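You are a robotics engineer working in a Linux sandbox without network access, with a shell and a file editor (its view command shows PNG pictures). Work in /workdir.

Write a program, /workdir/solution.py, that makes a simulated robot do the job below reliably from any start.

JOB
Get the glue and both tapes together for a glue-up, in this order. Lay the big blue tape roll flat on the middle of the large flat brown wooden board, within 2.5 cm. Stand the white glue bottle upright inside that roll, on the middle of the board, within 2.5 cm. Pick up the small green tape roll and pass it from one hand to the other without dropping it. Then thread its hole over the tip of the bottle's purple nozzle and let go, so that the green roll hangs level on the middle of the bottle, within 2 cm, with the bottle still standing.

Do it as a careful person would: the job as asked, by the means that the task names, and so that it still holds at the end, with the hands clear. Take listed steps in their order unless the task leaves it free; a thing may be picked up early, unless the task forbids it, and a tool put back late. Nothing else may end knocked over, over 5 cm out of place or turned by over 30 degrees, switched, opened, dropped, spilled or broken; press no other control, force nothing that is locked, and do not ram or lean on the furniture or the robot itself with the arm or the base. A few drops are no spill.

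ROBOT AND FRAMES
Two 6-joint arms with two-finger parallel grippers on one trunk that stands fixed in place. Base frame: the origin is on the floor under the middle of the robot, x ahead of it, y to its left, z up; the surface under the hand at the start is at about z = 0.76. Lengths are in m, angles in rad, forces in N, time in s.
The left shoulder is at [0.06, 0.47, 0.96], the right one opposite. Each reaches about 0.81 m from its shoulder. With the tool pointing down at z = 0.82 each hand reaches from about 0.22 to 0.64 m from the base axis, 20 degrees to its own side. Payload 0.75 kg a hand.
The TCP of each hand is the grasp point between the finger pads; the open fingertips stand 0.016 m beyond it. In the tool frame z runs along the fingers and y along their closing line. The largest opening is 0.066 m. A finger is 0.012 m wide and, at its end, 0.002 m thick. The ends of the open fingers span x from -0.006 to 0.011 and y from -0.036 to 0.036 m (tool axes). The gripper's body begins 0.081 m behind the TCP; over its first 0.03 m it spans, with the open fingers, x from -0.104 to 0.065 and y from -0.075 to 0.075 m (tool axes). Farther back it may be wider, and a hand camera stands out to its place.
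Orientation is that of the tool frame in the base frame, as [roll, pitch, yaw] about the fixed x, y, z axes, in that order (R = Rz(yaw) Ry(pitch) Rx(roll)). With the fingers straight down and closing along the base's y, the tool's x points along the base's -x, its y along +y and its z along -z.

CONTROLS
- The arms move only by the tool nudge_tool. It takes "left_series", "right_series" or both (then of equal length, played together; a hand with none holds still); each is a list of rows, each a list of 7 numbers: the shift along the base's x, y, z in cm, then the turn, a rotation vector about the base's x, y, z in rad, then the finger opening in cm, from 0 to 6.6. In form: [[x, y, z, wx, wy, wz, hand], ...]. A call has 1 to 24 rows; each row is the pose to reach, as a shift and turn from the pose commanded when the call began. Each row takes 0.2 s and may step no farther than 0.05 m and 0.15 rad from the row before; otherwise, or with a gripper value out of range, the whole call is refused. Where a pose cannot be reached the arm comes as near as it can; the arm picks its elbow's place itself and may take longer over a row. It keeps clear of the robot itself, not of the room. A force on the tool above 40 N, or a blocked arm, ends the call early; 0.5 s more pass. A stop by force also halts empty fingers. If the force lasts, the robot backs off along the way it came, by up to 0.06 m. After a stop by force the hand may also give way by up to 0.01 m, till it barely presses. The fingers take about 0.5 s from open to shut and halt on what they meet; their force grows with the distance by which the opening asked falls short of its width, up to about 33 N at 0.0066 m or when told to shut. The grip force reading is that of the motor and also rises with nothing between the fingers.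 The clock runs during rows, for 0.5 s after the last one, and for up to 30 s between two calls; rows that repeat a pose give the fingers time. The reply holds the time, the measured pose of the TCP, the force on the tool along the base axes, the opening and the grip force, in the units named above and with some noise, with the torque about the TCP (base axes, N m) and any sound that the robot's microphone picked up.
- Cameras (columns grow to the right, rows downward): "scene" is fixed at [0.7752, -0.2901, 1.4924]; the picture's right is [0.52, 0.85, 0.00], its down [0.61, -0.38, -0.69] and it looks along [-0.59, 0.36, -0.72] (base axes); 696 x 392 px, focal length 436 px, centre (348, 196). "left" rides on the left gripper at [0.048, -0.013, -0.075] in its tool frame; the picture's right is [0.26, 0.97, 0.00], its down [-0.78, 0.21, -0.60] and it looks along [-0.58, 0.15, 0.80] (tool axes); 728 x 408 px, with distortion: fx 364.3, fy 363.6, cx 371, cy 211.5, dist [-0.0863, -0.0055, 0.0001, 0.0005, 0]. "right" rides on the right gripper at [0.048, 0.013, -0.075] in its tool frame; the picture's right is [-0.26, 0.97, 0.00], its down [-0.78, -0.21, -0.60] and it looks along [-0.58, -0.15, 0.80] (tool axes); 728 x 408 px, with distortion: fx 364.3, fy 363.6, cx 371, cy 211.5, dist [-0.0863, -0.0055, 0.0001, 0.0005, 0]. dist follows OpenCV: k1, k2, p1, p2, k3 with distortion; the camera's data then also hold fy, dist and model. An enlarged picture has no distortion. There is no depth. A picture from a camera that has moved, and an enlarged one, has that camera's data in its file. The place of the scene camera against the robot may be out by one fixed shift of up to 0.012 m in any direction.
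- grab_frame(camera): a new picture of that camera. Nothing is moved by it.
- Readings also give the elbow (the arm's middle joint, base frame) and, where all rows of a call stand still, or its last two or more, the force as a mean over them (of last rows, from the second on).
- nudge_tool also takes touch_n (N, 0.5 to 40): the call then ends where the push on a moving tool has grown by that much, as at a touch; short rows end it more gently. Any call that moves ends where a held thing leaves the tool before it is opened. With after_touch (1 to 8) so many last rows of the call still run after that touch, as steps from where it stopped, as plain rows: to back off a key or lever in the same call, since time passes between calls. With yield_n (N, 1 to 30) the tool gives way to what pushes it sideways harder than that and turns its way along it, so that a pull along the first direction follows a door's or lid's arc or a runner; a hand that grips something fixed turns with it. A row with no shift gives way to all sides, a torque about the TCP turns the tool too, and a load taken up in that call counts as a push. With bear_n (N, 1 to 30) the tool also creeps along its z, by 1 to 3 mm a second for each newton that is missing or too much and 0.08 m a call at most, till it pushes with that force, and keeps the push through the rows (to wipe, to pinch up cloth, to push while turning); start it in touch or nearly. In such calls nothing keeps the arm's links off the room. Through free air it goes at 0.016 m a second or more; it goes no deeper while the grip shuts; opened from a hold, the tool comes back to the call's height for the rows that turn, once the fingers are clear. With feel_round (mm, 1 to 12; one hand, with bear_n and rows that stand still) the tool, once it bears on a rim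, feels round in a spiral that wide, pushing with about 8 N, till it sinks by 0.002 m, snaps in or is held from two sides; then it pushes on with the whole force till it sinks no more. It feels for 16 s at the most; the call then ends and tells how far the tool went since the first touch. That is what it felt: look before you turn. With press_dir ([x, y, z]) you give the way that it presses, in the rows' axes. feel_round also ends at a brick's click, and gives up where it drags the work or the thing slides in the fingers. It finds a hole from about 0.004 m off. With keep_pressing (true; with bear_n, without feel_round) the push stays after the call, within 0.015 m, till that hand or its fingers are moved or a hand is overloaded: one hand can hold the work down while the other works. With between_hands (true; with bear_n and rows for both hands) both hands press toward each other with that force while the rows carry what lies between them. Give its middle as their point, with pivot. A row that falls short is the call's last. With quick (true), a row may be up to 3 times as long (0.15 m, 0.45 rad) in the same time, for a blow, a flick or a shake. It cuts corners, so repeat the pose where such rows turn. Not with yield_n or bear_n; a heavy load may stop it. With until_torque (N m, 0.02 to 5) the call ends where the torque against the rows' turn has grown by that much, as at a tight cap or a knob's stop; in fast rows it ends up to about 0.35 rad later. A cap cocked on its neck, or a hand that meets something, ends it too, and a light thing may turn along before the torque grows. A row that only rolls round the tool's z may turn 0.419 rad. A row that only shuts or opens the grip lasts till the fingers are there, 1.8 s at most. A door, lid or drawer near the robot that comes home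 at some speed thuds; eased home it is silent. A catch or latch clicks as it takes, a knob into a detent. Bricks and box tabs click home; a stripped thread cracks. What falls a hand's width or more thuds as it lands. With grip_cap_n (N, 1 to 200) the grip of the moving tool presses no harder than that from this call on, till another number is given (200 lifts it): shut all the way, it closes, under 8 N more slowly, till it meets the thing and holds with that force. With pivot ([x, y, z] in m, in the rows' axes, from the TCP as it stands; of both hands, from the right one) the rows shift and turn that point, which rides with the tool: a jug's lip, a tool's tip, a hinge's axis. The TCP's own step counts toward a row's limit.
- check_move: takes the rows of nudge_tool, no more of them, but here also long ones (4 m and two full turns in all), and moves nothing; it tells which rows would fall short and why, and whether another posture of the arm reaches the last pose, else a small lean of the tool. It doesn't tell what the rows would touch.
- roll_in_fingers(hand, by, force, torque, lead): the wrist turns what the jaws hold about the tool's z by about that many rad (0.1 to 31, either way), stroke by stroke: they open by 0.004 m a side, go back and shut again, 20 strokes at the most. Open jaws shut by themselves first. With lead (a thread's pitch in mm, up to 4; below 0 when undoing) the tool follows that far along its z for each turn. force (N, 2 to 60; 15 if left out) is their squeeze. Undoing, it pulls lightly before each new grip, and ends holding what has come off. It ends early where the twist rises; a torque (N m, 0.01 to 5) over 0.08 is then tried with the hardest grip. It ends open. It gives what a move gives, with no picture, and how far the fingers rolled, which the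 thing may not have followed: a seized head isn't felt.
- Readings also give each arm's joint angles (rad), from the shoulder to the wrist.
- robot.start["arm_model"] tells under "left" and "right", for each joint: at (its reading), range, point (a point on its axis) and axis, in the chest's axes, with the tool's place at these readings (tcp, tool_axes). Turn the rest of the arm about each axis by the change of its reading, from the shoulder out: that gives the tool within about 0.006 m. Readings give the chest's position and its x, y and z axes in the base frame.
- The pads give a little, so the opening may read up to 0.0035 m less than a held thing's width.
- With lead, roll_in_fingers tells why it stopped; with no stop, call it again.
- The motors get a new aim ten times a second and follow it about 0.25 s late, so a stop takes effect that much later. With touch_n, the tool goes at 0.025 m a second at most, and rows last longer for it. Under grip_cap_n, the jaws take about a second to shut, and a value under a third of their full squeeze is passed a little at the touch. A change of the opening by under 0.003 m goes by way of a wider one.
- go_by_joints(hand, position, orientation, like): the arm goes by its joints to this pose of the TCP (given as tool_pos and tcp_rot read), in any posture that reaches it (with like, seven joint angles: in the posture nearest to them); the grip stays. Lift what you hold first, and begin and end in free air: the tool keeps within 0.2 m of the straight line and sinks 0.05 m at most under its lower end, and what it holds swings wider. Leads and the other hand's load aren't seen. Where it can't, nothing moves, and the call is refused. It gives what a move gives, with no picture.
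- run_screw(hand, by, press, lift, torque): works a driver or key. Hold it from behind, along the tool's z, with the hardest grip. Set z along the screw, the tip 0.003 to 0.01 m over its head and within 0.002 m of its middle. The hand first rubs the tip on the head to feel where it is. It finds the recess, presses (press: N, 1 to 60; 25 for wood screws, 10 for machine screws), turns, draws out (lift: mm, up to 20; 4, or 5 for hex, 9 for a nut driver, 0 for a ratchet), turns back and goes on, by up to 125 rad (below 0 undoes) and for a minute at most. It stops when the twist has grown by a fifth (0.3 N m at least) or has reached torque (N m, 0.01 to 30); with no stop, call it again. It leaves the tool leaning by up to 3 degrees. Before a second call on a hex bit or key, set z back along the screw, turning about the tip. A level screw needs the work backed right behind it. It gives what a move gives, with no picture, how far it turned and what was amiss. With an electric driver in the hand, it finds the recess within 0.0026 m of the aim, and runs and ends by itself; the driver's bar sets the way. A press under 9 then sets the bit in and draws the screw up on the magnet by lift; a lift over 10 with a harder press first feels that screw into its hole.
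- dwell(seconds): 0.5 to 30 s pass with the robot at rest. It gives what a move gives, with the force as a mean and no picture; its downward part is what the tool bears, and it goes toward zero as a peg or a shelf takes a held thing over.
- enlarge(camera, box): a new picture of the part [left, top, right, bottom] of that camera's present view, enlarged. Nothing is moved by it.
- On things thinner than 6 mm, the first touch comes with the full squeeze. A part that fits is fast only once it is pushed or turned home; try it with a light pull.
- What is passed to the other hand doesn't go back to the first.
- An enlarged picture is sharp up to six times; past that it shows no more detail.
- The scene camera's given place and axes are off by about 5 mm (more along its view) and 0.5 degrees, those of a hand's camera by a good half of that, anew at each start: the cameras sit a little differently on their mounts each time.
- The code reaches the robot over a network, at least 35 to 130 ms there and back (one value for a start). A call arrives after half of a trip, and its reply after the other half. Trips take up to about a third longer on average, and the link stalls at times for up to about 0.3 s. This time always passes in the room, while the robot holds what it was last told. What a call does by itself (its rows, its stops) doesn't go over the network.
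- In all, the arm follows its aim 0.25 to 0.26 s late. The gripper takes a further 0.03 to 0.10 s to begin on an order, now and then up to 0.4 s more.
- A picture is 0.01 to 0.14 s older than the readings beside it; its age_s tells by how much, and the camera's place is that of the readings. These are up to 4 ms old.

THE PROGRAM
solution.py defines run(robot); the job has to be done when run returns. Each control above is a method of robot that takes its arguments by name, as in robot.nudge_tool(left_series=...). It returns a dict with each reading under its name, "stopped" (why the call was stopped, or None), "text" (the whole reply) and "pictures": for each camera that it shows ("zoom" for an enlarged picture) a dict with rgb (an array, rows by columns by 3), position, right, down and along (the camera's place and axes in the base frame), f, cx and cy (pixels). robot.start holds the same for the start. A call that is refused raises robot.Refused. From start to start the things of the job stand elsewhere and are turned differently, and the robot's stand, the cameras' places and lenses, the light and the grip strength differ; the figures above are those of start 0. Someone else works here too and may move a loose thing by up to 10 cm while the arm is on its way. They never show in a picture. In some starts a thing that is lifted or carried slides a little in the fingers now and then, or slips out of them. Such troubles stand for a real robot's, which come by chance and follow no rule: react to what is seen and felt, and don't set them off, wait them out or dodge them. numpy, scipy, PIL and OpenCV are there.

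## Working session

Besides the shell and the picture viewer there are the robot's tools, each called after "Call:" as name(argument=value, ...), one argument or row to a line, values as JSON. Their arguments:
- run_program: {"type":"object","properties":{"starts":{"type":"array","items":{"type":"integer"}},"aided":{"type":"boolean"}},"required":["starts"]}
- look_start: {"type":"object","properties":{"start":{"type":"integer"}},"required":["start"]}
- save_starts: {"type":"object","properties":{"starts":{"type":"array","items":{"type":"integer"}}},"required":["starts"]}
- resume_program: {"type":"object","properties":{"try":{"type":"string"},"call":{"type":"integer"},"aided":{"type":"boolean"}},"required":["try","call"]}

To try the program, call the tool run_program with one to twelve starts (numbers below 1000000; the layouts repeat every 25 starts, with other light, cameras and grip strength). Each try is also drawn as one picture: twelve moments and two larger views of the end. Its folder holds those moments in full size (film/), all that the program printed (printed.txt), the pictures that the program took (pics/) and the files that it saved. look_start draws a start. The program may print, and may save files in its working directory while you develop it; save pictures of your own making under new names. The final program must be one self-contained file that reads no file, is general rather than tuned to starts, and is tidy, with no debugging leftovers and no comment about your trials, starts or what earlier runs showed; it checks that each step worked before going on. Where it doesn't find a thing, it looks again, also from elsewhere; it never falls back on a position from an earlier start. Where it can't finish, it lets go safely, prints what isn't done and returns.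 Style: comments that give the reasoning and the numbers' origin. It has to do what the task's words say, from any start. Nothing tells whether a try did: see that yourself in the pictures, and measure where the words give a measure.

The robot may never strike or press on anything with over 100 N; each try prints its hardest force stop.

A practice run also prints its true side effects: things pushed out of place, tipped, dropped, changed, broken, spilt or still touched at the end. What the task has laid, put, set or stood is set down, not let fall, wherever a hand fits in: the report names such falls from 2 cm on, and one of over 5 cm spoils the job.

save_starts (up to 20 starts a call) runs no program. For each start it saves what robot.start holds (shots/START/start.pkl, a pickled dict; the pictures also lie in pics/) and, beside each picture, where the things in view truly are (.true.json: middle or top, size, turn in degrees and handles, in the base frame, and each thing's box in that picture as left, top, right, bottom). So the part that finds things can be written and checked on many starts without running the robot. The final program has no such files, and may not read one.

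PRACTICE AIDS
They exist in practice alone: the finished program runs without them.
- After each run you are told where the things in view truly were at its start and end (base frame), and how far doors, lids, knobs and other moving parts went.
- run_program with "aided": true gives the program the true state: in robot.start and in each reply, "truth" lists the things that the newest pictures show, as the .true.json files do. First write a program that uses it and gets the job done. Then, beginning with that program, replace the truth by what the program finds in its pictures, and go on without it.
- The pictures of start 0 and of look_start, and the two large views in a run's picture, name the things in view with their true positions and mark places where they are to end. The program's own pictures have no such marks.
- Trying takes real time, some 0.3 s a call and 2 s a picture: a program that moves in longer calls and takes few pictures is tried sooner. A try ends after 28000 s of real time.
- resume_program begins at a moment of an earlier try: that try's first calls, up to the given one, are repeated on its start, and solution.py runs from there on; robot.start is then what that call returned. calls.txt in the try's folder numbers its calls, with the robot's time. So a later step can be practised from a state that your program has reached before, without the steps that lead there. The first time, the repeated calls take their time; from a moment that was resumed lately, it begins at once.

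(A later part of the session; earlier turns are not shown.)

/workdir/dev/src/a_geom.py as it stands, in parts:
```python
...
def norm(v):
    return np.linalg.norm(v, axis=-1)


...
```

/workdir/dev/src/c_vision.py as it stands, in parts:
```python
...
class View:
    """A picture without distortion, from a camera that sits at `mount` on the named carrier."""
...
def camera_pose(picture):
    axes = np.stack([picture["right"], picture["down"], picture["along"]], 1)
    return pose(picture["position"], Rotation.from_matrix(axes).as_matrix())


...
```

```bash
cd /workdir && cat dev/src/c_vision.py dev/lib.py
```

```text
# ---------------------------------------------------------------------------------------------
# Seeing: the things' outlines are fitted to colour edges in all pictures of one moment at once.
# The poses of the things and of the hands that carry the cameras are solved for together, so
# the degrees by which a hand lies off its readings are measured instead of trusted.
# ---------------------------------------------------------------------------------------------

# Hue range (degrees) and least saturation of each colour, wide enough for the cameras' casts.
COLOURS = {"blue": (203, 240, 0.24), "green": (88, 165, 0.19), "purple": (248, 305, 0.22), "wood": (6, 38, 0.22)}


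def ramp(x, zero, one):
    return np.clip((x - zero) / (one - zero), 0, 1)


def sample(image, pixels):
    pixels = pixels.astype(np.float32)
    return cv2.remap(image, pixels[..., 0], pixels[..., 1], cv2.INTER_LINEAR, borderMode=cv2.BORDER_REPLICATE)


class View:
    """A picture without distortion, from a camera that sits at `mount` on the named carrier."""

    def __init__(self, picture, carrier, mount):
        self.carrier, self.mount = carrier, mount
        self.rgb = picture["rgb"].astype(np.float32) / 255
        self.size = np.array(self.rgb.shape[1::-1])
        self.f = picture["f"]
        # The given centre counts from the picture's corner; arrays count from the first pixel's middle.
        self.centre = np.array([picture["cx"], picture["cy"]]) - 0.5
        self.maps = {}

    def camera(self, poses):
        return poses[self.carrier] @ self.mount

    def project(self, camera, points):
        p = to_local(camera, points)
        return self.centre + self.f * p[..., :2] / np.maximum(p[..., 2:], 1e-3), p[..., 2]

    def ray(self, camera, pixel):
        return camera[:3, :3] @ np.r_[(pixel - self.centre) / self.f, 1]

    def contains(self, pixels, border=0):
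        return np.all((pixels >= border) & (pixels <= self.size - 1 - border), axis=-1)

    def colour(self, name):
        """How much each pixel has the colour, from 0 to 1."""
        if name not in self.maps:
            smooth = cv2.GaussianBlur(self.rgb, (0, 0), 0.7)
            hue, saturation, value = cv2.split(cv2.cvtColor(smooth, cv2.COLOR_RGB2HSV))
            if name == "white":
                score = smooth.min(2) * ramp(saturation, 0.36, 0.24)
            else:
                low, high, least = COLOURS[name]
                score = (ramp(hue, low - 5, low + 5) * ramp(hue, high + 5, high - 5)
                         * ramp(saturation, least - 0.05, least + 0.05) * ramp(saturation * value, 0.025, 0.055))
            self.maps[name] = score.astype(np.float32)
        return self.maps[name]


def camera_pose(picture):
    axes = np.stack([picture["right"], picture["down"], picture["along"]], 1)
    return pose(picture["position"], Rotation.from_matrix(axes).as_matrix())


def loop_points(corners, pixels, depth, count):
    """Points spread along a closed outline, and its outward normals in the picture."""
    sides = np.roll(pixels, -1, 0) - pixels
    lengths = norm(sides) + 1e-9
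    ends = np.cumsum(lengths)
    count = int(np.clip(ends[-1] / 3, 16, count))
    at = (np.arange(count) + 0.5) * ends[-1] / count
    i = np.searchsorted(ends, at)
    j = (i + 1) % len(pixels)
    t = 1 - (ends[i] - at) / lengths[i]
    t = t * depth[i] / (t * depth[i] + (1 - t) * depth[j])     # even steps in the picture, not in space
    normals = np.stack([sides[i, 1], -sides[i, 0]], 1) / lengths[i, None]
    normals *= np.sign(((pixels[i] - pixels.mean(0)) * normals).sum(1))[:, None]
    return corners[i] + t[:, None] * (corners[j] - corners[i]), normals


def silhouette(view, camera, shape, T):
    """The loops that bound a thing's colours: (colour, corners, pixels, depths, +1 or -1 for a hole)."""
    loops = []
    for colour, corners in shape.parts:
        pixels, depth = view.project(camera, to_world(T, corners))
        if depth.min() < 0.008:
            return []
        hull = cv2.convexHull(pixels.astype(np.float32), returnPoints=False)[:, 0]
        loops.append((colour, corners[hull], pixels[hull], depth[hull], 1))
    if isinstance(shape, Roll):
        eye = to_local(T, camera[:3, 3])
        face = shape.height if eye[2] > shape.height / 2 else 0.0
        # The rim of the cardboard core shows unless the face is seen almost edge-on.
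        if abs(eye[2] - shape.height / 2) - shape.height / 2 > 0.15 * norm(eye):
            corners = oval(shape.core, shape.core, face)
            loops.append((shape.colour, corners, *view.project(camera, to_world(T, corners)), -1))
    return loops


def outline(view, poses, name, solids=()):
    """Per colour, the points of a thing's outline (in its own frame) that this view can show,
    with their normals pointing away from the colour. `solids` are distance functions of
    whatever may stand in front."""
    shape, T, camera = SHAPES[name], poses[name], view.camera(poses)
    loops, pieces = silhouette(view, camera, shape, T), []
    for k, (colour, corners, pixels, depth, side) in enumerate(loops):
        points, normals = loop_points(corners, pixels, depth, 140)
        at, _ = view.project(camera, to_world(T, points))
        keep = view.contains(at, 5)
        if name == "bottle":
            for other in {0, 1} - {k}:      # cap and nozzle merge with each other and cover the body
                hull = loops[other][2].astype(np.float32)
                keep &= np.array([cv2.pointPolygonTest(hull, tuple(p), True) < -2 for p in at])
            if colour == "white":
                keep &= shape.plain(points)
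        keep[keep] = ~hidden(to_world(T, points[keep]), camera[:3, 3], solids)
        if keep.any():
            pieces.append((colour, points[keep], side * normals[keep]))
    return pieces


def hidden(points, eye, solids):
    """Which points' lines of sight pass through a solid (stepping by the distance to the nearest)."""
    blocked = np.zeros(len(points), bool)
    if len(points) and solids:
        length = norm(eye - points)
        way, t = (eye - points) / length[:, None], np.full(len(points), 0.004)
        for _ in range(24):
            gap = np.min([solid(points + way * t[:, None]) for solid in solids], 0)
            blocked |= (gap < 0.0005) & (t < length - 0.02)
            t = np.minimum(t + np.maximum(gap, 0.002), length)
    return blocked


def find_edges(view, colour, pixels, normals, reach):
    """Along each normal, the offset of the nearest clear end of the colour, and whether there is one."""
    steps = np.arange(-reach - 4, reach + 5)
    across = np.stack([-normals[:, 1], normals[:, 0]], 1)

    def profile(image, offsets):
        line = pixels[:, None] + offsets[..., None] * normals[:, None]
        return np.mean([sample(image, line + k * across[:, None]) for k in (-1.2, 0, 1.2)], 0)

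    # White differs from its background by brightness alone; a quarter of the range is a clear step.
    level = profile(view.colour(colour), steps[None]) * (4 if colour == "white" else 1)
    inner = (level[:, :-8] + level[:, 1:-7] + level[:, 2:-6] + level[:, 3:-5]) / 4
    outer = (level[:, 5:-3] + level[:, 6:-2] + level[:, 7:-1] + level[:, 8:]) / 4
    drop = inner - outer
    padded = np.pad(drop, ((0, 0), (1, 1)), constant_values=np.inf)
    peak = (drop >= padded[:, :-2]) & (drop >= padded[:, 2:]) & (drop > 0.45)
    merit = np.where(peak, np.minimum(drop, 1) - 0.5 * np.abs(steps[4:-4]) / reach, -9)
    coarse = steps[4:-4][merit.argmax(1)]
    # The edge lies where the picture is half way between the colours on its two sides.
    fine = np.arange(-3, 3.1, 0.5)
    rgb = profile(view.rgb, coarse[:, None] + fine)
    contrast = rgb[:, :2].mean(1) - rgb[:, -2:].mean(1)
    share = ((rgb - rgb[:, -2:].mean(1)[:, None]) * contrast[:, None]).sum(2) / (norm(contrast)[:, None] ** 2 + 1e-6)
    return coarse - 3.25 + 0.5 * ramp(share, 0.2, 0.8).sum(1), peak.any(1)


def stencils(view, camera, name, T, scale):
    """Per colour, a small picture that is positive on the thing and negative in a band around it;
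    and where its corner lies in the view, both scaled."""
    loops = silhouette(view, camera, SHAPES[name], T)
    if not loops:
        return {}, None
    pixels = (np.vstack([loop[2] for loop in loops]) + 0.5) * scale - 0.5
    band = max(2, int(0.008 * view.f * scale / loops[0][3].mean()))
    corner = np.floor(pixels.min(0)).astype(int) - band
    size = np.ceil(pixels.max(0)).astype(int) + band + 1 - corner
    if size.max() > 3 * view.size.max() * scale:
        return {}, None
    masks = {}
    for colour, _, loop, _, side in loops:
        mask = masks.setdefault(colour, np.zeros(size[::-1], np.uint8))
        cv2.fillConvexPoly(mask, np.int32(((loop + 0.5) * scale - 0.5 - corner) * 16), int(side > 0), shift=4)
    if "white" in masks:
        masks["white"] &= 1 - masks["purple"]
    result = {}
    for colour, mask in masks.items():
        rim = cv2.dilate(mask, np.ones((2 * band + 1,) * 2, np.uint8)) - mask
        result[colour] = (mask / max(mask.sum(), 1) - 0.7 * rim / max(rim.sum(), 1)).astype(np.float32)
    return result, corner


def match(view, poses, name, reach):
    """The shift (at most `reach` pixels) that best lays a thing's colours on the view, and how well."""
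    camera, shape = view.camera(poses), SHAPES[name]
    depth = max(to_local(camera, to_world(poses[name], shape.mark))[2], 0.03)
    scale = min(1.0, depth / view.f / 0.001)        # a millimetre to the pixel is enough
    weights, corner = stencils(view, camera, name, poses[name], scale)
    if not weights:
        return np.zeros(2), 0.0
    n, score = max(int(reach * scale), 1), 0
    for colour, stencil in weights.items():
        small = cv2.resize(view.colour(colour), None, fx=scale, fy=scale, interpolation=cv2.INTER_AREA)
        window = cv2.warpAffine(small, np.float32([[1, 0, n - corner[0]], [0, 1, n - corner[1]]]),
                                (stencil.shape[1] + 2 * n, stencil.shape[0] + 2 * n))
        score = score + cv2.matchTemplate(window, stencil, cv2.TM_CCORR)
    offsets = np.stack(np.meshgrid(np.arange(-n, n + 1), np.arange(-n, n + 1)), -1)
    best = np.unravel_index((score - 0.1 * (norm(offsets) / n) ** 2).argmax(), score.shape)
    return offsets[best] / scale, float(score[best])


def solve(poses, priors, marks):
    """Robust least squares for the poses named in `priors` (name: expected pose, six spreads).
    Each mark says that points of a thing lie on given lines in a view:
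    (view, name, points, pixels on the lines, the lines' normals, spread in pixels, outlier bound)."""
    poses = dict(poses)
    slot = {name: slice(6 * k, 6 * k + 6) for k, name in enumerate(priors)}
    for _ in range(4):
        stiffness = np.concatenate([np.asarray(spread) ** -2.0 for _, spread in priors.values()])
        H = np.diag(stiffness)
        g = stiffness * np.concatenate([move_between(poses[name], T) for name, (T, _) in priors.items()])
        for view, name, points, pixels, normals, spread, bound in marks:
            camera, world = view.camera(poses), to_world(poses[name], points)
            at, depth = view.project(camera, world)
            error = ((pixels - at) * normals).sum(1)
            slope = np.c_[view.f * normals, -((at - view.centre) * normals).sum(1)] / depth[:, None] @ camera[:3, :3].T
            J = np.zeros((len(points), len(g)))
            for owner, sign in ((name, 1), (view.carrier, -1)):
                if owner in slot:
                    J[:, slot[owner]] = sign * np.c_[slope, np.cross(world - poses[owner][:3, 3], slope)]
            weight = 1 / (1 + (error / bound) ** 2) ** 2 / spread ** 2
            H += J.T @ (J * weight[:, None])
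            g += J.T @ (error * weight)
        step = np.linalg.solve(H, g)
        for name in slot:
            poses[name] = moved(poses[name], step[slot[name]])
    return poses


def fit(poses, priors, pairs, solids, reaches=(18, 12, 8, 5, 4, 4)):
    """Fits the poses to the edges of each (view, thing) pair. Gives the poses and, for each pair,
    how many outline points found their edge and how many could have."""
    for reach in reaches:
        marks = []
        for view, name in pairs:
            for colour, points, normals in outline(view, poses, name, solids(poses, name, view)):
                pixels, depth = view.project(view.camera(poses), to_world(poses[name], points))
                offset, found = find_edges(view, colour, pixels, normals, reach)
                # Neighbouring points err alike, so each counts as 1.5 px or 0.6 mm of shape error off.
                blur = np.hypot(1.0, 0.0004 * view.f / depth.mean())
                marks.append((view, name, points[found], (pixels + offset[:, None] * normals)[found], normals[found],
                              1.5 * blur * (2 if colour == "white" else 1), max(0.4 * reach, 1.2 * blur), len(points)))
        poses = solve(poses, priors, [mark[:7] for mark in marks])
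    support = {pair: np.zeros(2) for pair in pairs}
    for view, name, points, pixels, normals, _, bound, count in marks:
        at, _ = view.project(view.camera(poses), to_world(poses[name], points))
        support[view, name] += (np.abs(((pixels - at) * normals).sum(1)) < bound).sum(), count
    return poses, support


def anchor(view, poses, name, shift):
    """A mark that pulls a thing's picture by the shift that match() found."""
    point = SHAPES[name].mark
    pixel, _ = view.project(view.camera(poses), to_world(poses[name], point))
    return view, name, np.array([point, point]), np.array([pixel + shift] * 2), np.eye(2), 3.0, 1e4
import glob,os,pickle,json
_here=os.path.dirname(os.path.abspath(__file__))
for _f in sorted(glob.glob(_here+'/src/*.py')): exec(compile(open(_f).read(),_f,'exec'))
np.set_printoptions(linewidth=220,suppress=True,precision=1)
NAMES={'masking tape':'blue','insulating tape':'green','walnut offcut':'board','glue bottle':'bottle'}
def truth_poses(tr):
    return {NAMES[t['name']]:pose([*t['centre'][:2],t['foot_top_z'][0]],rot_z(t['yaw']*DEG)) for t in tr if t['name'] in NAMES}
def readpose(r,h): return pose(r[h+'_tool_pos'],Rotation.from_euler('xyz',r[h+'_tcp_rot']).as_matrix())
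def draw(view,poses,names,solids=None,k=1):
    im=cv2.resize((view.rgb[:,:,::-1]*255).astype(np.uint8),None,fx=k,fy=k,interpolation=cv2.INTER_CUBIC)
    for n in names:
        for colour,pts,nr in outline(view,poses,n,solids(poses,n,view) if solids else ()):
            px,_=view.project(view.camera(poses),to_world(poses[n],pts))
            off,ok=find_edges(view,colour,px,nr,4)
            for p,o,g in zip(px,off,ok):
                cv2.circle(im,tuple(np.int32(((p+0.5)*k-0.5)*16)),16,(0,255,255) if g and abs(o)<1.6 else (0,0,255),-1,shift=4)
    return im
```

```bash
cd /workdir && cat dev/kin.py dev/exp3.py dev/an9.py dev/tile.py
```

```text
import numpy as np, pickle
from scipy.spatial.transform import Rotation as Rot
SIGN={'left':-1.0,'right':1.0}
UPPER=np.hypot(0.05955,0.3); BEND=np.arctan2(0.05955,0.3); FORE=0.3; HAND=0.1997
LO=np.array([-3.054,-1.815,0.035,-3.054,-1.833,-3.054]); HI=np.array([3.054,1.222,3.107,3.054,2.199,3.054])
R0=np.array([[0,0,1],[0,1,0],[-1,0,0.]])
def rx(a): c,s=np.cos(a),np.sin(a); return np.array([[1,0,0],[0,c,-s],[0,s,c]])
def ry(a): c,s=np.cos(a),np.sin(a); return np.array([[c,0,s],[0,1,0],[-s,0,c]])
def rz(a): c,s=np.cos(a),np.sin(a); return np.array([[c,-s,0],[s,c,0],[0,0,1]])
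def shoulder(h): return np.array([0.06,-0.47*SIGN[h],0.96])
def fk(h,q):
    s=SIGN[h]; A=rz(s*q[0]); e=shoulder(h)+A@ry(q[1]+BEND)@[0,0,UPPER]
    B=A@ry(q[1]+q[2]-np.pi/2); w=e+B[:,0]*FORE
    R=B@rx(s*q[3])@ry(q[4])@rx(s*q[5])@R0
    return w+R[:,2]*HAND,R
def ik(h,p,R):
    s=SIGN[h]; w=np.array(p)-R[:,2]*HAND-shoulder(h); r=np.hypot(w[0],w[1]); d=np.linalg.norm(w)
    if d>UPPER+FORE-1e-4: return []
    az=np.arctan2(w[1],w[0]); a=np.arccos((UPPER**2+d*d-FORE**2)/(2*UPPER*d)); b=np.arccos((UPPER**2+FORE**2-d*d)/(2*UPPER*FORE))
    q2=np.arctan2(r,w[2])-a-BEND; q3=np.pi-b+BEND
    M=(rz(az)@ry(q2+q3-np.pi/2)).T@R@R0.T; out=[]
    for k in (1,-1):
        q5=k*np.arccos(np.clip(M[0,0],-1,1)); q4=np.arctan2(k*M[1,0],-k*M[2,0]); q6=np.arctan2(k*M[0,1],k*M[0,2])
        q=np.array([s*az,q2,q3,s*q4,q5,s*q6])
        if np.all(q>LO) and np.all(q<HI): out.append(q)
    return out
def tool_rot(az,tilt,spin=0.0):
    "fingers lean by tilt from straight down toward azimuth az; spin about them (0: camera on the near/low side)"
    return rz(az)@ry(np.pi/2-tilt)@rx(spin)@R0
def read(r,h):
    q=np.array(r[h+'_joint angles'])[[0,1,3,4,5,6]]
    return np.array(r[h+'_tool_pos']),Rot.from_euler('xyz',r[h+'_tcp_rot']).as_matrix(),q
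def band(h,q):
    re=UPPER*np.sin(q[1]+BEND); rf=FORE*np.sin(q[1]+q[2]); p,R=fk(h,q); az=SIGN[h]*q[0]; rh=HAND*(R[0,2]*np.cos(az)+R[1,2]*np.sin(az))
    lo=np.array([-2.7,-15.2-91.6*re-42.9*rf-16.1*rh,-0.4-47.9*rf-5.4*rh,-4,-3-17*rh,-4])
    hi=np.array([2.7,-2-20*re+5*rf,7-23.9*rf-3.7*rh,4,4-19*rh,4])
    return lo*1e-3,hi*1e-3
def run(robot):
    log=[]; rng=np.random.default_rng(2); st={}
    def near(h,p,R,q): return min(ik(h,p,R),key=lambda x:np.abs(x-q).sum())
    def upd(h,r):
        p,R,q=read(r,h); st['p'],st['R'],st['q']=p,R,near(h,p,R,q)
    def go(h,p,R):
        q=min(ik(h,p,R),key=lambda q:np.abs(q[3:]).max())
        r=robot.go_by_joints(hand=h,position=list(map(float,p)),orientation=Rot.from_matrix(R).as_euler('xyz').tolist(),like=np.insert(q,2,0).tolist())
        st['qc']=q; upd(h,r)
    def send(h,qs):
        p0,R0_=fk(h,st['qc']); rows=[]
        for q in qs:
            p,R=fk(h,q); rows.append([*map(float,100*(p-p0)),*map(float,Rot.from_matrix(R@R0_.T).as_rotvec()),6.6])
        r=robot.nudge_tool(**{h+'_series':rows}); st['qc']=qs[-1]; upd(h,r); return r
    def move(h,p,R,n,hold,ease):
        q0=st['q']; qt=near(h,p,R,q0); lo,hi=band(h,qt); d=qt-q0; off=np.where(d>0.001,hi,np.where(d<-0.001,lo,st['qc']-q0))
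        ts=np.linspace(0,1,n+1)
        if ease: ts=1-(1-ts)**2
        send(h,[q0+t*d+off for t in ts]+[qt+off]*hold)
        log.append(dict(h=h,mode=st['mode'],post=st['post'],d=d,res=st['q']-qt,dp=st['p']-p,n=n))
    for h,post,(dist,tilt,spin,daz,z) in [('left',0,(0.68,90,90,0,1.05)),('left',1,(0.66,60,180,30,1.05)),('right',2,(0.36,0,0,0,1.0))]:
        az=0.5*SIGN[h]; st['post']=post
        p=shoulder(h)+dist*np.array([np.cos(az),np.sin(az),0]); p[2]=z; R=tool_rot(az+np.radians(daz),np.radians(tilt),np.radians(spin))
        go(h,p,R)
        for mode,(amp,n,hold,ease) in enumerate([(0.02,3,0,0),(0.02,10,0,1),(0.02,3,6,0),(0.003,1,0,0),(0.003,8,0,0)]):
            st['mode']=mode
            for k in range(14): move(h,p+rng.uniform(-amp,amp,3),R,n,hold,ease)
        st['mode']=5
        for k in range(6):
            move(h,p+[0,0,0.04],R,3,0,0); st['mode']=6
            move(h,p+[0,0,0.02],R,5,0,0); st['mode']=7
            for j in range(3): move(h,p+[0,0,0.014-0.006*j],R,4,0,0)
            st['mode']=5
    pickle.dump(log,open('log.pkl','wb'))
import sys; sys.path.insert(0,'dev')
from lib import *
from tile import tile
np.set_printoptions(precision=1)
S=[pickle.load(open(f'shots/{i}/start.pkl','rb')) for i in range(40)]; MT=pickle.load(open('dev/mounts.pkl','rb'))
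f=282.8; c=np.array([381.2,215.2])
def undist(p):
    K=np.array([[p['f'],0,p['cx']-.5],[0,p['fy'],p['cy']-.5],[0,0,1]]); K2=np.array([[f,0,c[0]-.5],[0,f,c[1]-.5],[0,0,1]])
    return dict(rgb=cv2.undistort(p['rgb'],K,np.array(p['dist']),None,K2),f=f,cx=c[0],cy=c[1])
V=[(h,View(undist(s['pictures'][h]),h,MT[h])) for s in S for h in HANDS]
Z=[]
for r in ['runs/006_start4','runs/006_start11','runs/005_start0']:
    for e in pickle.load(open(r+'/log.pkl','rb')):
        if e['kind']=='shot' and e['hand']!='scene' and e['state'][e['hand']+'_width']>0.065 and e['r']['pictures']['zoom']['f']<290: Z.append((r,e['hand'],View(e['r']['pictures']['zoom'],e['hand'],MT[e['hand']])))
M=MT['left']
def ray(u,v): return M[:3,:3]@np.r_[(np.array([u,v])-c)/f,1]
def ony(px,y): d=ray(*px); return M[:3,3]+d*(y-M[1,3])/d[1]
def onz(px,z): d=ray(*px); return M[:3,3]+d*(z-M[2,3])/d[2]
# segments run so that the finger lies on their right in the left picture
seg=np.array([[onz((110,146),-0.022),onz((278,130),0.0152)],[onz((286,135),0.016),onz((285,156),0.016)],[ony((281,168),-.033),ony((185,350),-.033)],
  [ony((493,350),.033),ony((468,212),.033)],[onz((469,198),0.016),onz((476,183),0.016)],[onz((486,180),0.015),onz((585,255),-0.012)]])
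def pts(h,seg):
    t=np.linspace(0,1,20)[None,:,None]; P=seg[:,:1]+t*(seg[:,1:]-seg[:,:1])
    return P*[1,1 if h=='left' else -1,1]
def score(h,v,seg,T,blur):
    P=pts(h,seg); px,_=v.project(v.mount,P); d=px[:,-1]-px[:,0]; n=np.stack([d[:,1],-d[:,0]],1)/norm(d)[:,None]*(1 if h=='left' else -1)
    g=np.log(cv2.GaussianBlur(v.rgb.mean(2),(0,0),blur)+0.08); gx=cv2.Sobel(g,-1,1,0)/8; gy=cv2.Sobel(g,-1,0,1)/8; out=[]
    for k in range(len(P)):
        q,_=v.project(v.mount,P[k][None]-T[:,None]); out.append(np.tanh(sample(gx*np.float32(n[k,0])+gy*np.float32(n[k,1]),q)*blur*6).mean(1))
    return np.array(out),n
W=np.array([1,.5,1,1,.5,1])
def grid(a,s): return np.array(list(itertools.product(np.arange(-a,a+s/2,s),repeat=3)))*1e-3
def find(h,vs,seg,ab=False):
    t=np.zeros(3)
    for G,b in ((grid(10,1),2.5),(grid(1.25,0.25),1.2)):
        s=sum(W@(np.abs if ab else np.array)(score(h,v,seg,t+G,b)[0]) for v in vs); t=t+G[s.argmax()]
    return t,s.max()/len(vs)
for it in range(3):
    T=[find(h,[v],seg) for h,v in V]; ts=np.array([t*[1,1 if h=='left' else -1,1] for (t,s),(h,v) in zip(T,V)]); good=np.array([s for t,s in T])>1.5
    print('mean',ts[good].mean(0)*1000,'sd',ts[good].std(0)*1000,'max',np.abs(ts[good]).max(0)*1000,good.sum(),np.percentile([s for t,s in T],[0,10,50]))
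    _,n=score('left',V[0][1],seg,np.zeros((1,3)),1); new=seg.copy()
    for k in range(6):
        dirs=[M[:3,:2]@n[k]*to_local(M,seg[k,j])[2]/f for j in (0,1)]; best=None
        offs=np.arange(-3,3.1,0.75)
        for a in offs:
            for b in offs:
                s2=seg[k:k+1]+np.array([a*dirs[0],b*dirs[1]]); tot=0
                for (h,v),(t,s) in zip(V,T):
                    if s>1.5:
                        if not hasattr(v,'g'):
                            g=np.log(cv2.GaussianBlur(v.rgb.mean(2),(0,0),1.2)+0.08); v.g=np.dstack([cv2.Sobel(g,-1,1,0)/8,cv2.Sobel(g,-1,0,1)/8])
                        px,_=v.project(v.mount,pts(h,s2)-t); d=px[0,-1]-px[0,0]; nn=np.array([d[1],-d[0]])/norm(d)*(1 if h=='left' else -1)
                        tot+=np.tanh(sample(v.g,px)[0]@nn*7).mean()
                if best is None or tot>best[0]: best=(tot,a,b,s2[0])
        new[k]=best[3]; print('   ',k,'%.2f'%(best[0]/good.sum()),best[1:3],end='')
    print(); seg=new-ts[good].mean(0)
print(np.round(seg*1000,1).tolist())
for r in ['runs/006_start4','runs/006_start11','runs/005_start0']:
    for h in HANDS:
        vs=[v for a,b,v in Z if a==r and b==h][:8]; st=int(r.split('start')[1])
        print(r,h,'plain',find(h,[V[2*st+(h=='right')][1]],seg)[0]*1000,'all',find(h,vs,seg,True)[0]*1000,[ (find(h,[v],seg,True)[0]*1000).tolist() for v in vs[:5]])
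import sys,cv2,numpy as np
def tile(files,out,cols=2,scale=1.0):
    ims=[]
    for f in files:
        im=cv2.imread(f) if isinstance(f,str) else f
        c=np.zeros((409,728,3),np.uint8)
        if im.shape[1]>728 or im.shape[0]>409:
            k=min(728/im.shape[1],409/im.shape[0]); im=cv2.resize(im,None,fx=k,fy=k,interpolation=cv2.INTER_AREA)
        c[:im.shape[0],:im.shape[1]]=im[:409,:728]
        if isinstance(f,str): cv2.putText(c,'/'.join(f.split('/')[-3::2]),(5,18),0,0.55,(0,255,255),1)
        ims.append(c)
    while len(ims)%cols: ims.append(np.zeros_like(ims[0]))
    m=np.vstack([np.hstack(ims[j:j+cols]) for j in range(0,len(ims),cols)])
    if scale!=1: m=cv2.resize(m,None,fx=scale,fy=scale,interpolation=cv2.INTER_AREA)
    cv2.imwrite(out,m)
if __name__=='__main__':
    cols=int(sys.argv[1]); sc=float(sys.argv[2]); tile(sys.argv[3:],'dev/t.png',cols,sc)
```

View /workdir/start0/pics/000_scene.png

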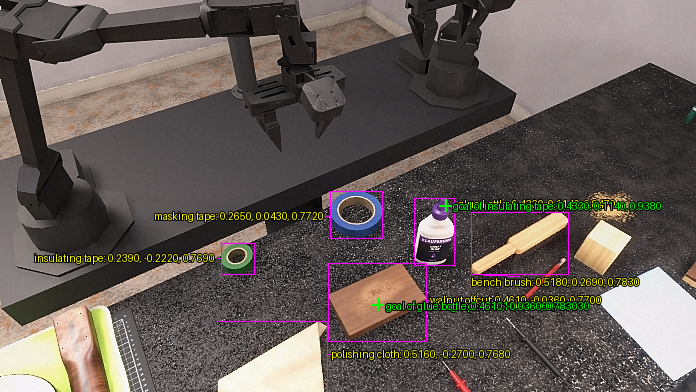

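```bash
cd /workdir && python3 dev/tile.py 2 1 shots/2/pics/*scene.png shots/7/pics/*scene.png shots/3/pics/*scene.png shots/3/pics/*left.png && ls shots/2/pics && cat shots/2/pics/*scene.true.json | head -c 2500; cat dev/an7.py dev/an8.py | head -120
```

```text
000_left.json
000_left.png
000_left.true.json
000_right.json
000_right.png
000_right.true.json
000_scene.json
000_scene.png
000_scene.true.json
{"time_s": 0.0, "things": [{"name": "masking tape", "centre": [0.479, 0.542, 0.772], "size": [0.112, 0.112, 0.025], "yaw": 46.0, "tilt": 0, "foot_top_z": [0.76, 0.785], "box": [233, 271, 277, 312]}, {"name": "walnut offcut", "centre": [0.696, 0.639, 0.77], "size": [0.16, 0.09, 0.02], "yaw": -112.0, "tilt": 0, "foot_top_z": [0.76, 0.78], "box": [153, 241, 215, 283]}, {"name": "glue bottle", "centre": [0.45, 0.668, 0.847], "size": [0.066, 0.042, 0.175], "yaw": 121.0, "tilt": 0, "foot_top_z": [0.76, 0.935], "box": [202, 283, 230, 338]}, {"name": "insulating tape", "centre": [0.73, 0.313, 0.769], "size": [0.062, 0.062, 0.019], "yaw": -1.0, "tilt": 0, "foot_top_z": [0.76, 0.779], "box": [264, 194, 284, 212]}]}import sys; sys.path.insert(0,'dev')
from lib import *
np.set_printoptions(precision=2)
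from tile import tile
ims=[]
for f in ['runs/006_start4','runs/006_start11']:
    log=pickle.load(open(f+'/log.pkl','rb'))
    for h in HANDS:
        M=[inverse(readpose(e['state'],h))@camera_pose(e['r']['pictures']['zoom']) for e in log if e['kind']=='shot' and e['hand']==h]
        d=np.array([move_between(M[0],m) for m in M]); print(h,np.mean([m[:3,3] for m in M],0)*1000,d.std(0)*1000, np.round(Rotation.from_matrix([m[:3,:3] for m in M]).mean().as_rotvec(),4).tolist())
        S=[e for e in log if e['kind']=='shot' and e['hand']==h][-5:]
        print([e['state'][h+'_width'] for e in S],{k:v for k,v in S[0]['r']['pictures']['zoom'].items() if k in('f','cx','cy')})
        if f.endswith('4') :
            for e in (S[0],S[2],S[3]): ims.append(np.uint8(255*(e['r']['pictures']['zoom']['rgb'][:,:,::-1]/255)**0.6))
tile([ims[i] for i in (0,3,1,4,2,5)],'dev/t2.png',2,1.0)
import sys; sys.path.insert(0,'dev')
from lib import *
from scipy.optimize import least_squares
np.set_printoptions(precision=2)
S=[pickle.load(open(f'shots/{i}/start.pkl','rb')) for i in range(40)]
MT={}
for h in HANDS:
    M=[inverse(readpose(s,h))@camera_pose(s['pictures'][h]) for s in S]
    MT[h]=pose(np.mean([m[:3,3] for m in M],0),Rotation.from_matrix([m[:3,:3] for m in M]).mean().as_matrix())
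    print(h,MT[h][:3,3]*1000,np.array([move_between(MT[h],m) for m in M]).std(0)*1000, Rotation.from_matrix(MT[h][:3,:3]).as_rotvec().round(4).tolist())
print('q noise',np.std([np.array(s['left_joint angles'])-s['arm_model']['left']['at'] for s in S],0)*1000)
pickle.dump(MT,open('dev/mounts.pkl','wb'))
M=MT['left']; f=282.8; c=np.array([381.2,215.2])
def ray(u,v): return M[:3,:3]@np.r_[(np.array([u,v])-c)/f,1]
def tri(a,wa,b,wb,side):
    # two views of one finger point; finger frame origin on inner face
    A=[];B=[]
    for px,w in ((a,wa),(b,wb)):
        d=ray(*px); d/=norm(d); o=M[:3,3]-[0,side*w/2,0]; P=np.eye(3)-np.outer(d,d); A.append(P); B.append(P@o)
    return np.linalg.lstsq(np.vstack(A),np.hstack(B),rcond=None)[0]*1000
print(tri((282,138),.066,(350,156),.02,-1),tri((282,170),.066,(346,186),.02,-1),tri((472,184),.066,(412,169),.02,1),tri((462,208),.066,(404,197),.02,1),'knee',tri((595,285),.066,(522,272),.02,1))
def onplane(px,y): d=ray(*px); return (M[:3,3]+d*(y-M[1,3])/d[1])*1000
for px,y in [((282,138),-.033),((282,170),-.033),((165,408),-.033),((472,184),.033),((462,208),.033),((500,408),.033),((418,408),.01),((487,220),.033),((585,408),.033)]: print(px,onplane(px,y))
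# mean picture of the open fingers
def undist(p):
    K=np.array([[p['f'],0,p['cx']-.5],[0,p['fy'],p['cy']-.5],[0,0,1]]); K2=np.array([[f,0,c[0]-.5],[0,f,c[1]-.5],[0,0,1]])
    return cv2.undistort(p['rgb'],K,np.array(p['dist']),None,K2)
cv2.imwrite('dev/t2.png',np.hstack([np.uint8(255*(np.median([undist(s['pictures'][h]) for s in S],0)[:,:,::-1]/255)**0.7) for h in HANDS]))
```

View /workdir/dev/t.png

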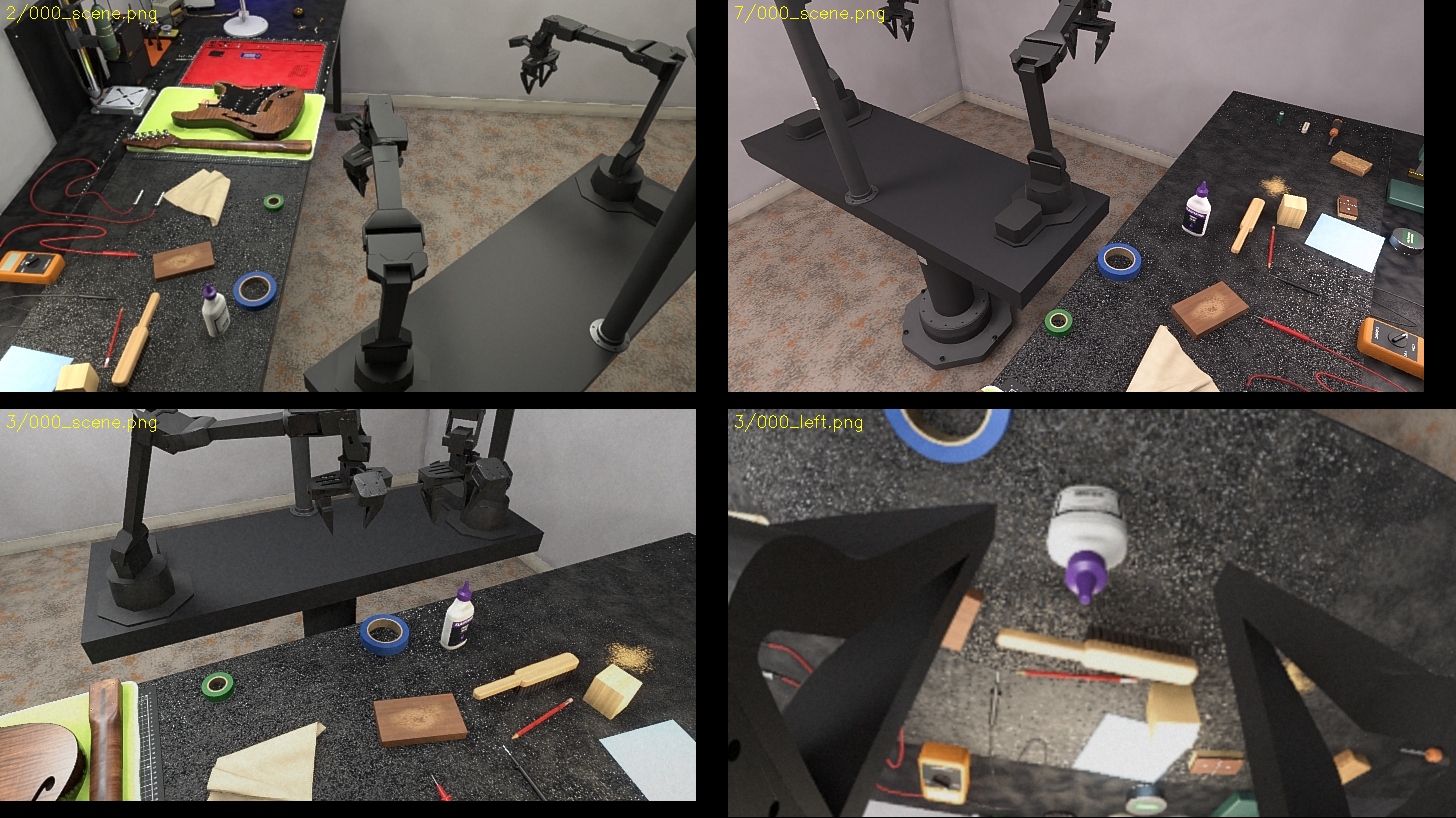

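```bash
cd /workdir && cat > dev/an10.py <<'E'
import sys; sys.path.insert(0,'dev')
from lib import *
from tile import tile
S={i:pickle.load(open(f'shots/{i}/start.pkl','rb')) for i in (0,2,3,7,1,5)}
def tri(obs):
    A=[];B=[]
    for i,px in obs:
        p=S[i]['pictures']['scene']; v=View(p,'scene',np.eye(4)); C=camera_pose(p); d=v.ray(C,np.array(px,float)); d/=norm(d); P=np.eye(3)-np.outer(d,d); A.append(P); B.append(P@C[:3,3])
    x,res=np.linalg.lstsq(np.vstack(A),np.hstack(B),rcond=None)[:2]; return x*1000,np.sqrt(res)*1000
print('FR',tri([(0,(8,301)),(3,(82,228)),(7,(381,198))]))
print('FL',tri([(0,(516,92)),(3,(543,124))]))
print('BR',tri([(3,(92,135)),(7,(293,291))]))
print('mast',tri([(2,(612,333)),(3,(302,101)),(7,(134,194))]))
print('FRlow',tri([(3,(94,254)),(7,(378,221))]))
E
python3 dev/an10.py; ls runs/006_start4/film runs/007_start4/film | head -40; python3 - <<'E'
import cv2,numpy as np
ims=[]
for i,box in [(3,(290,0,530,135)),(0,(190,20,430,155)),(2,(456,0,696,135)),(8,(200,0,440,135))]:
    im=cv2.imread(f'/workdir/shots/{i}/pics/000_scene.png')[box[1]:box[3],box[0]:box[2]]
    ims.append(np.uint8(255*(cv2.resize(im,None,fx=3,fy=3,interpolation=cv2.INTER_CUBIC)/255)**0.55))
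cv2.imwrite('/workdir/dev/t.png',np.vstack([np.hstack(ims[:2]),np.hstack(ims[2:])]))
E
```

```text
FR (array([ 155. , -598.1,  842.3]), array([26.5]))
FL (array([109.3, 678. , 797.3]), array([6.6]))
BR (array([-243.3, -608.1,  848.1]), array([1.9]))
mast (array([-208.8,   -7.2,  849.4]), array([7.7]))
FRlow (array([ 148.6, -611.7,  763.8]), array([0.1]))
runs/006_start4/film:
00_0s.png
01_26s.png
02_50s.png
03_74s.png
04_99s.png
05_126s.png
06_149s.png
07_187s.png
08_233s.png
09_291s.png
10_358s.png
11_437s.png

runs/007_start4/film:
00_0s.png
01_23s.png
02_56s.png
03_77s.png
04_98s.png
05_137s.png
06_173s.png
07_245s.png
08_305s.png
09_379s.png
10_528s.png
11_574s.png
```

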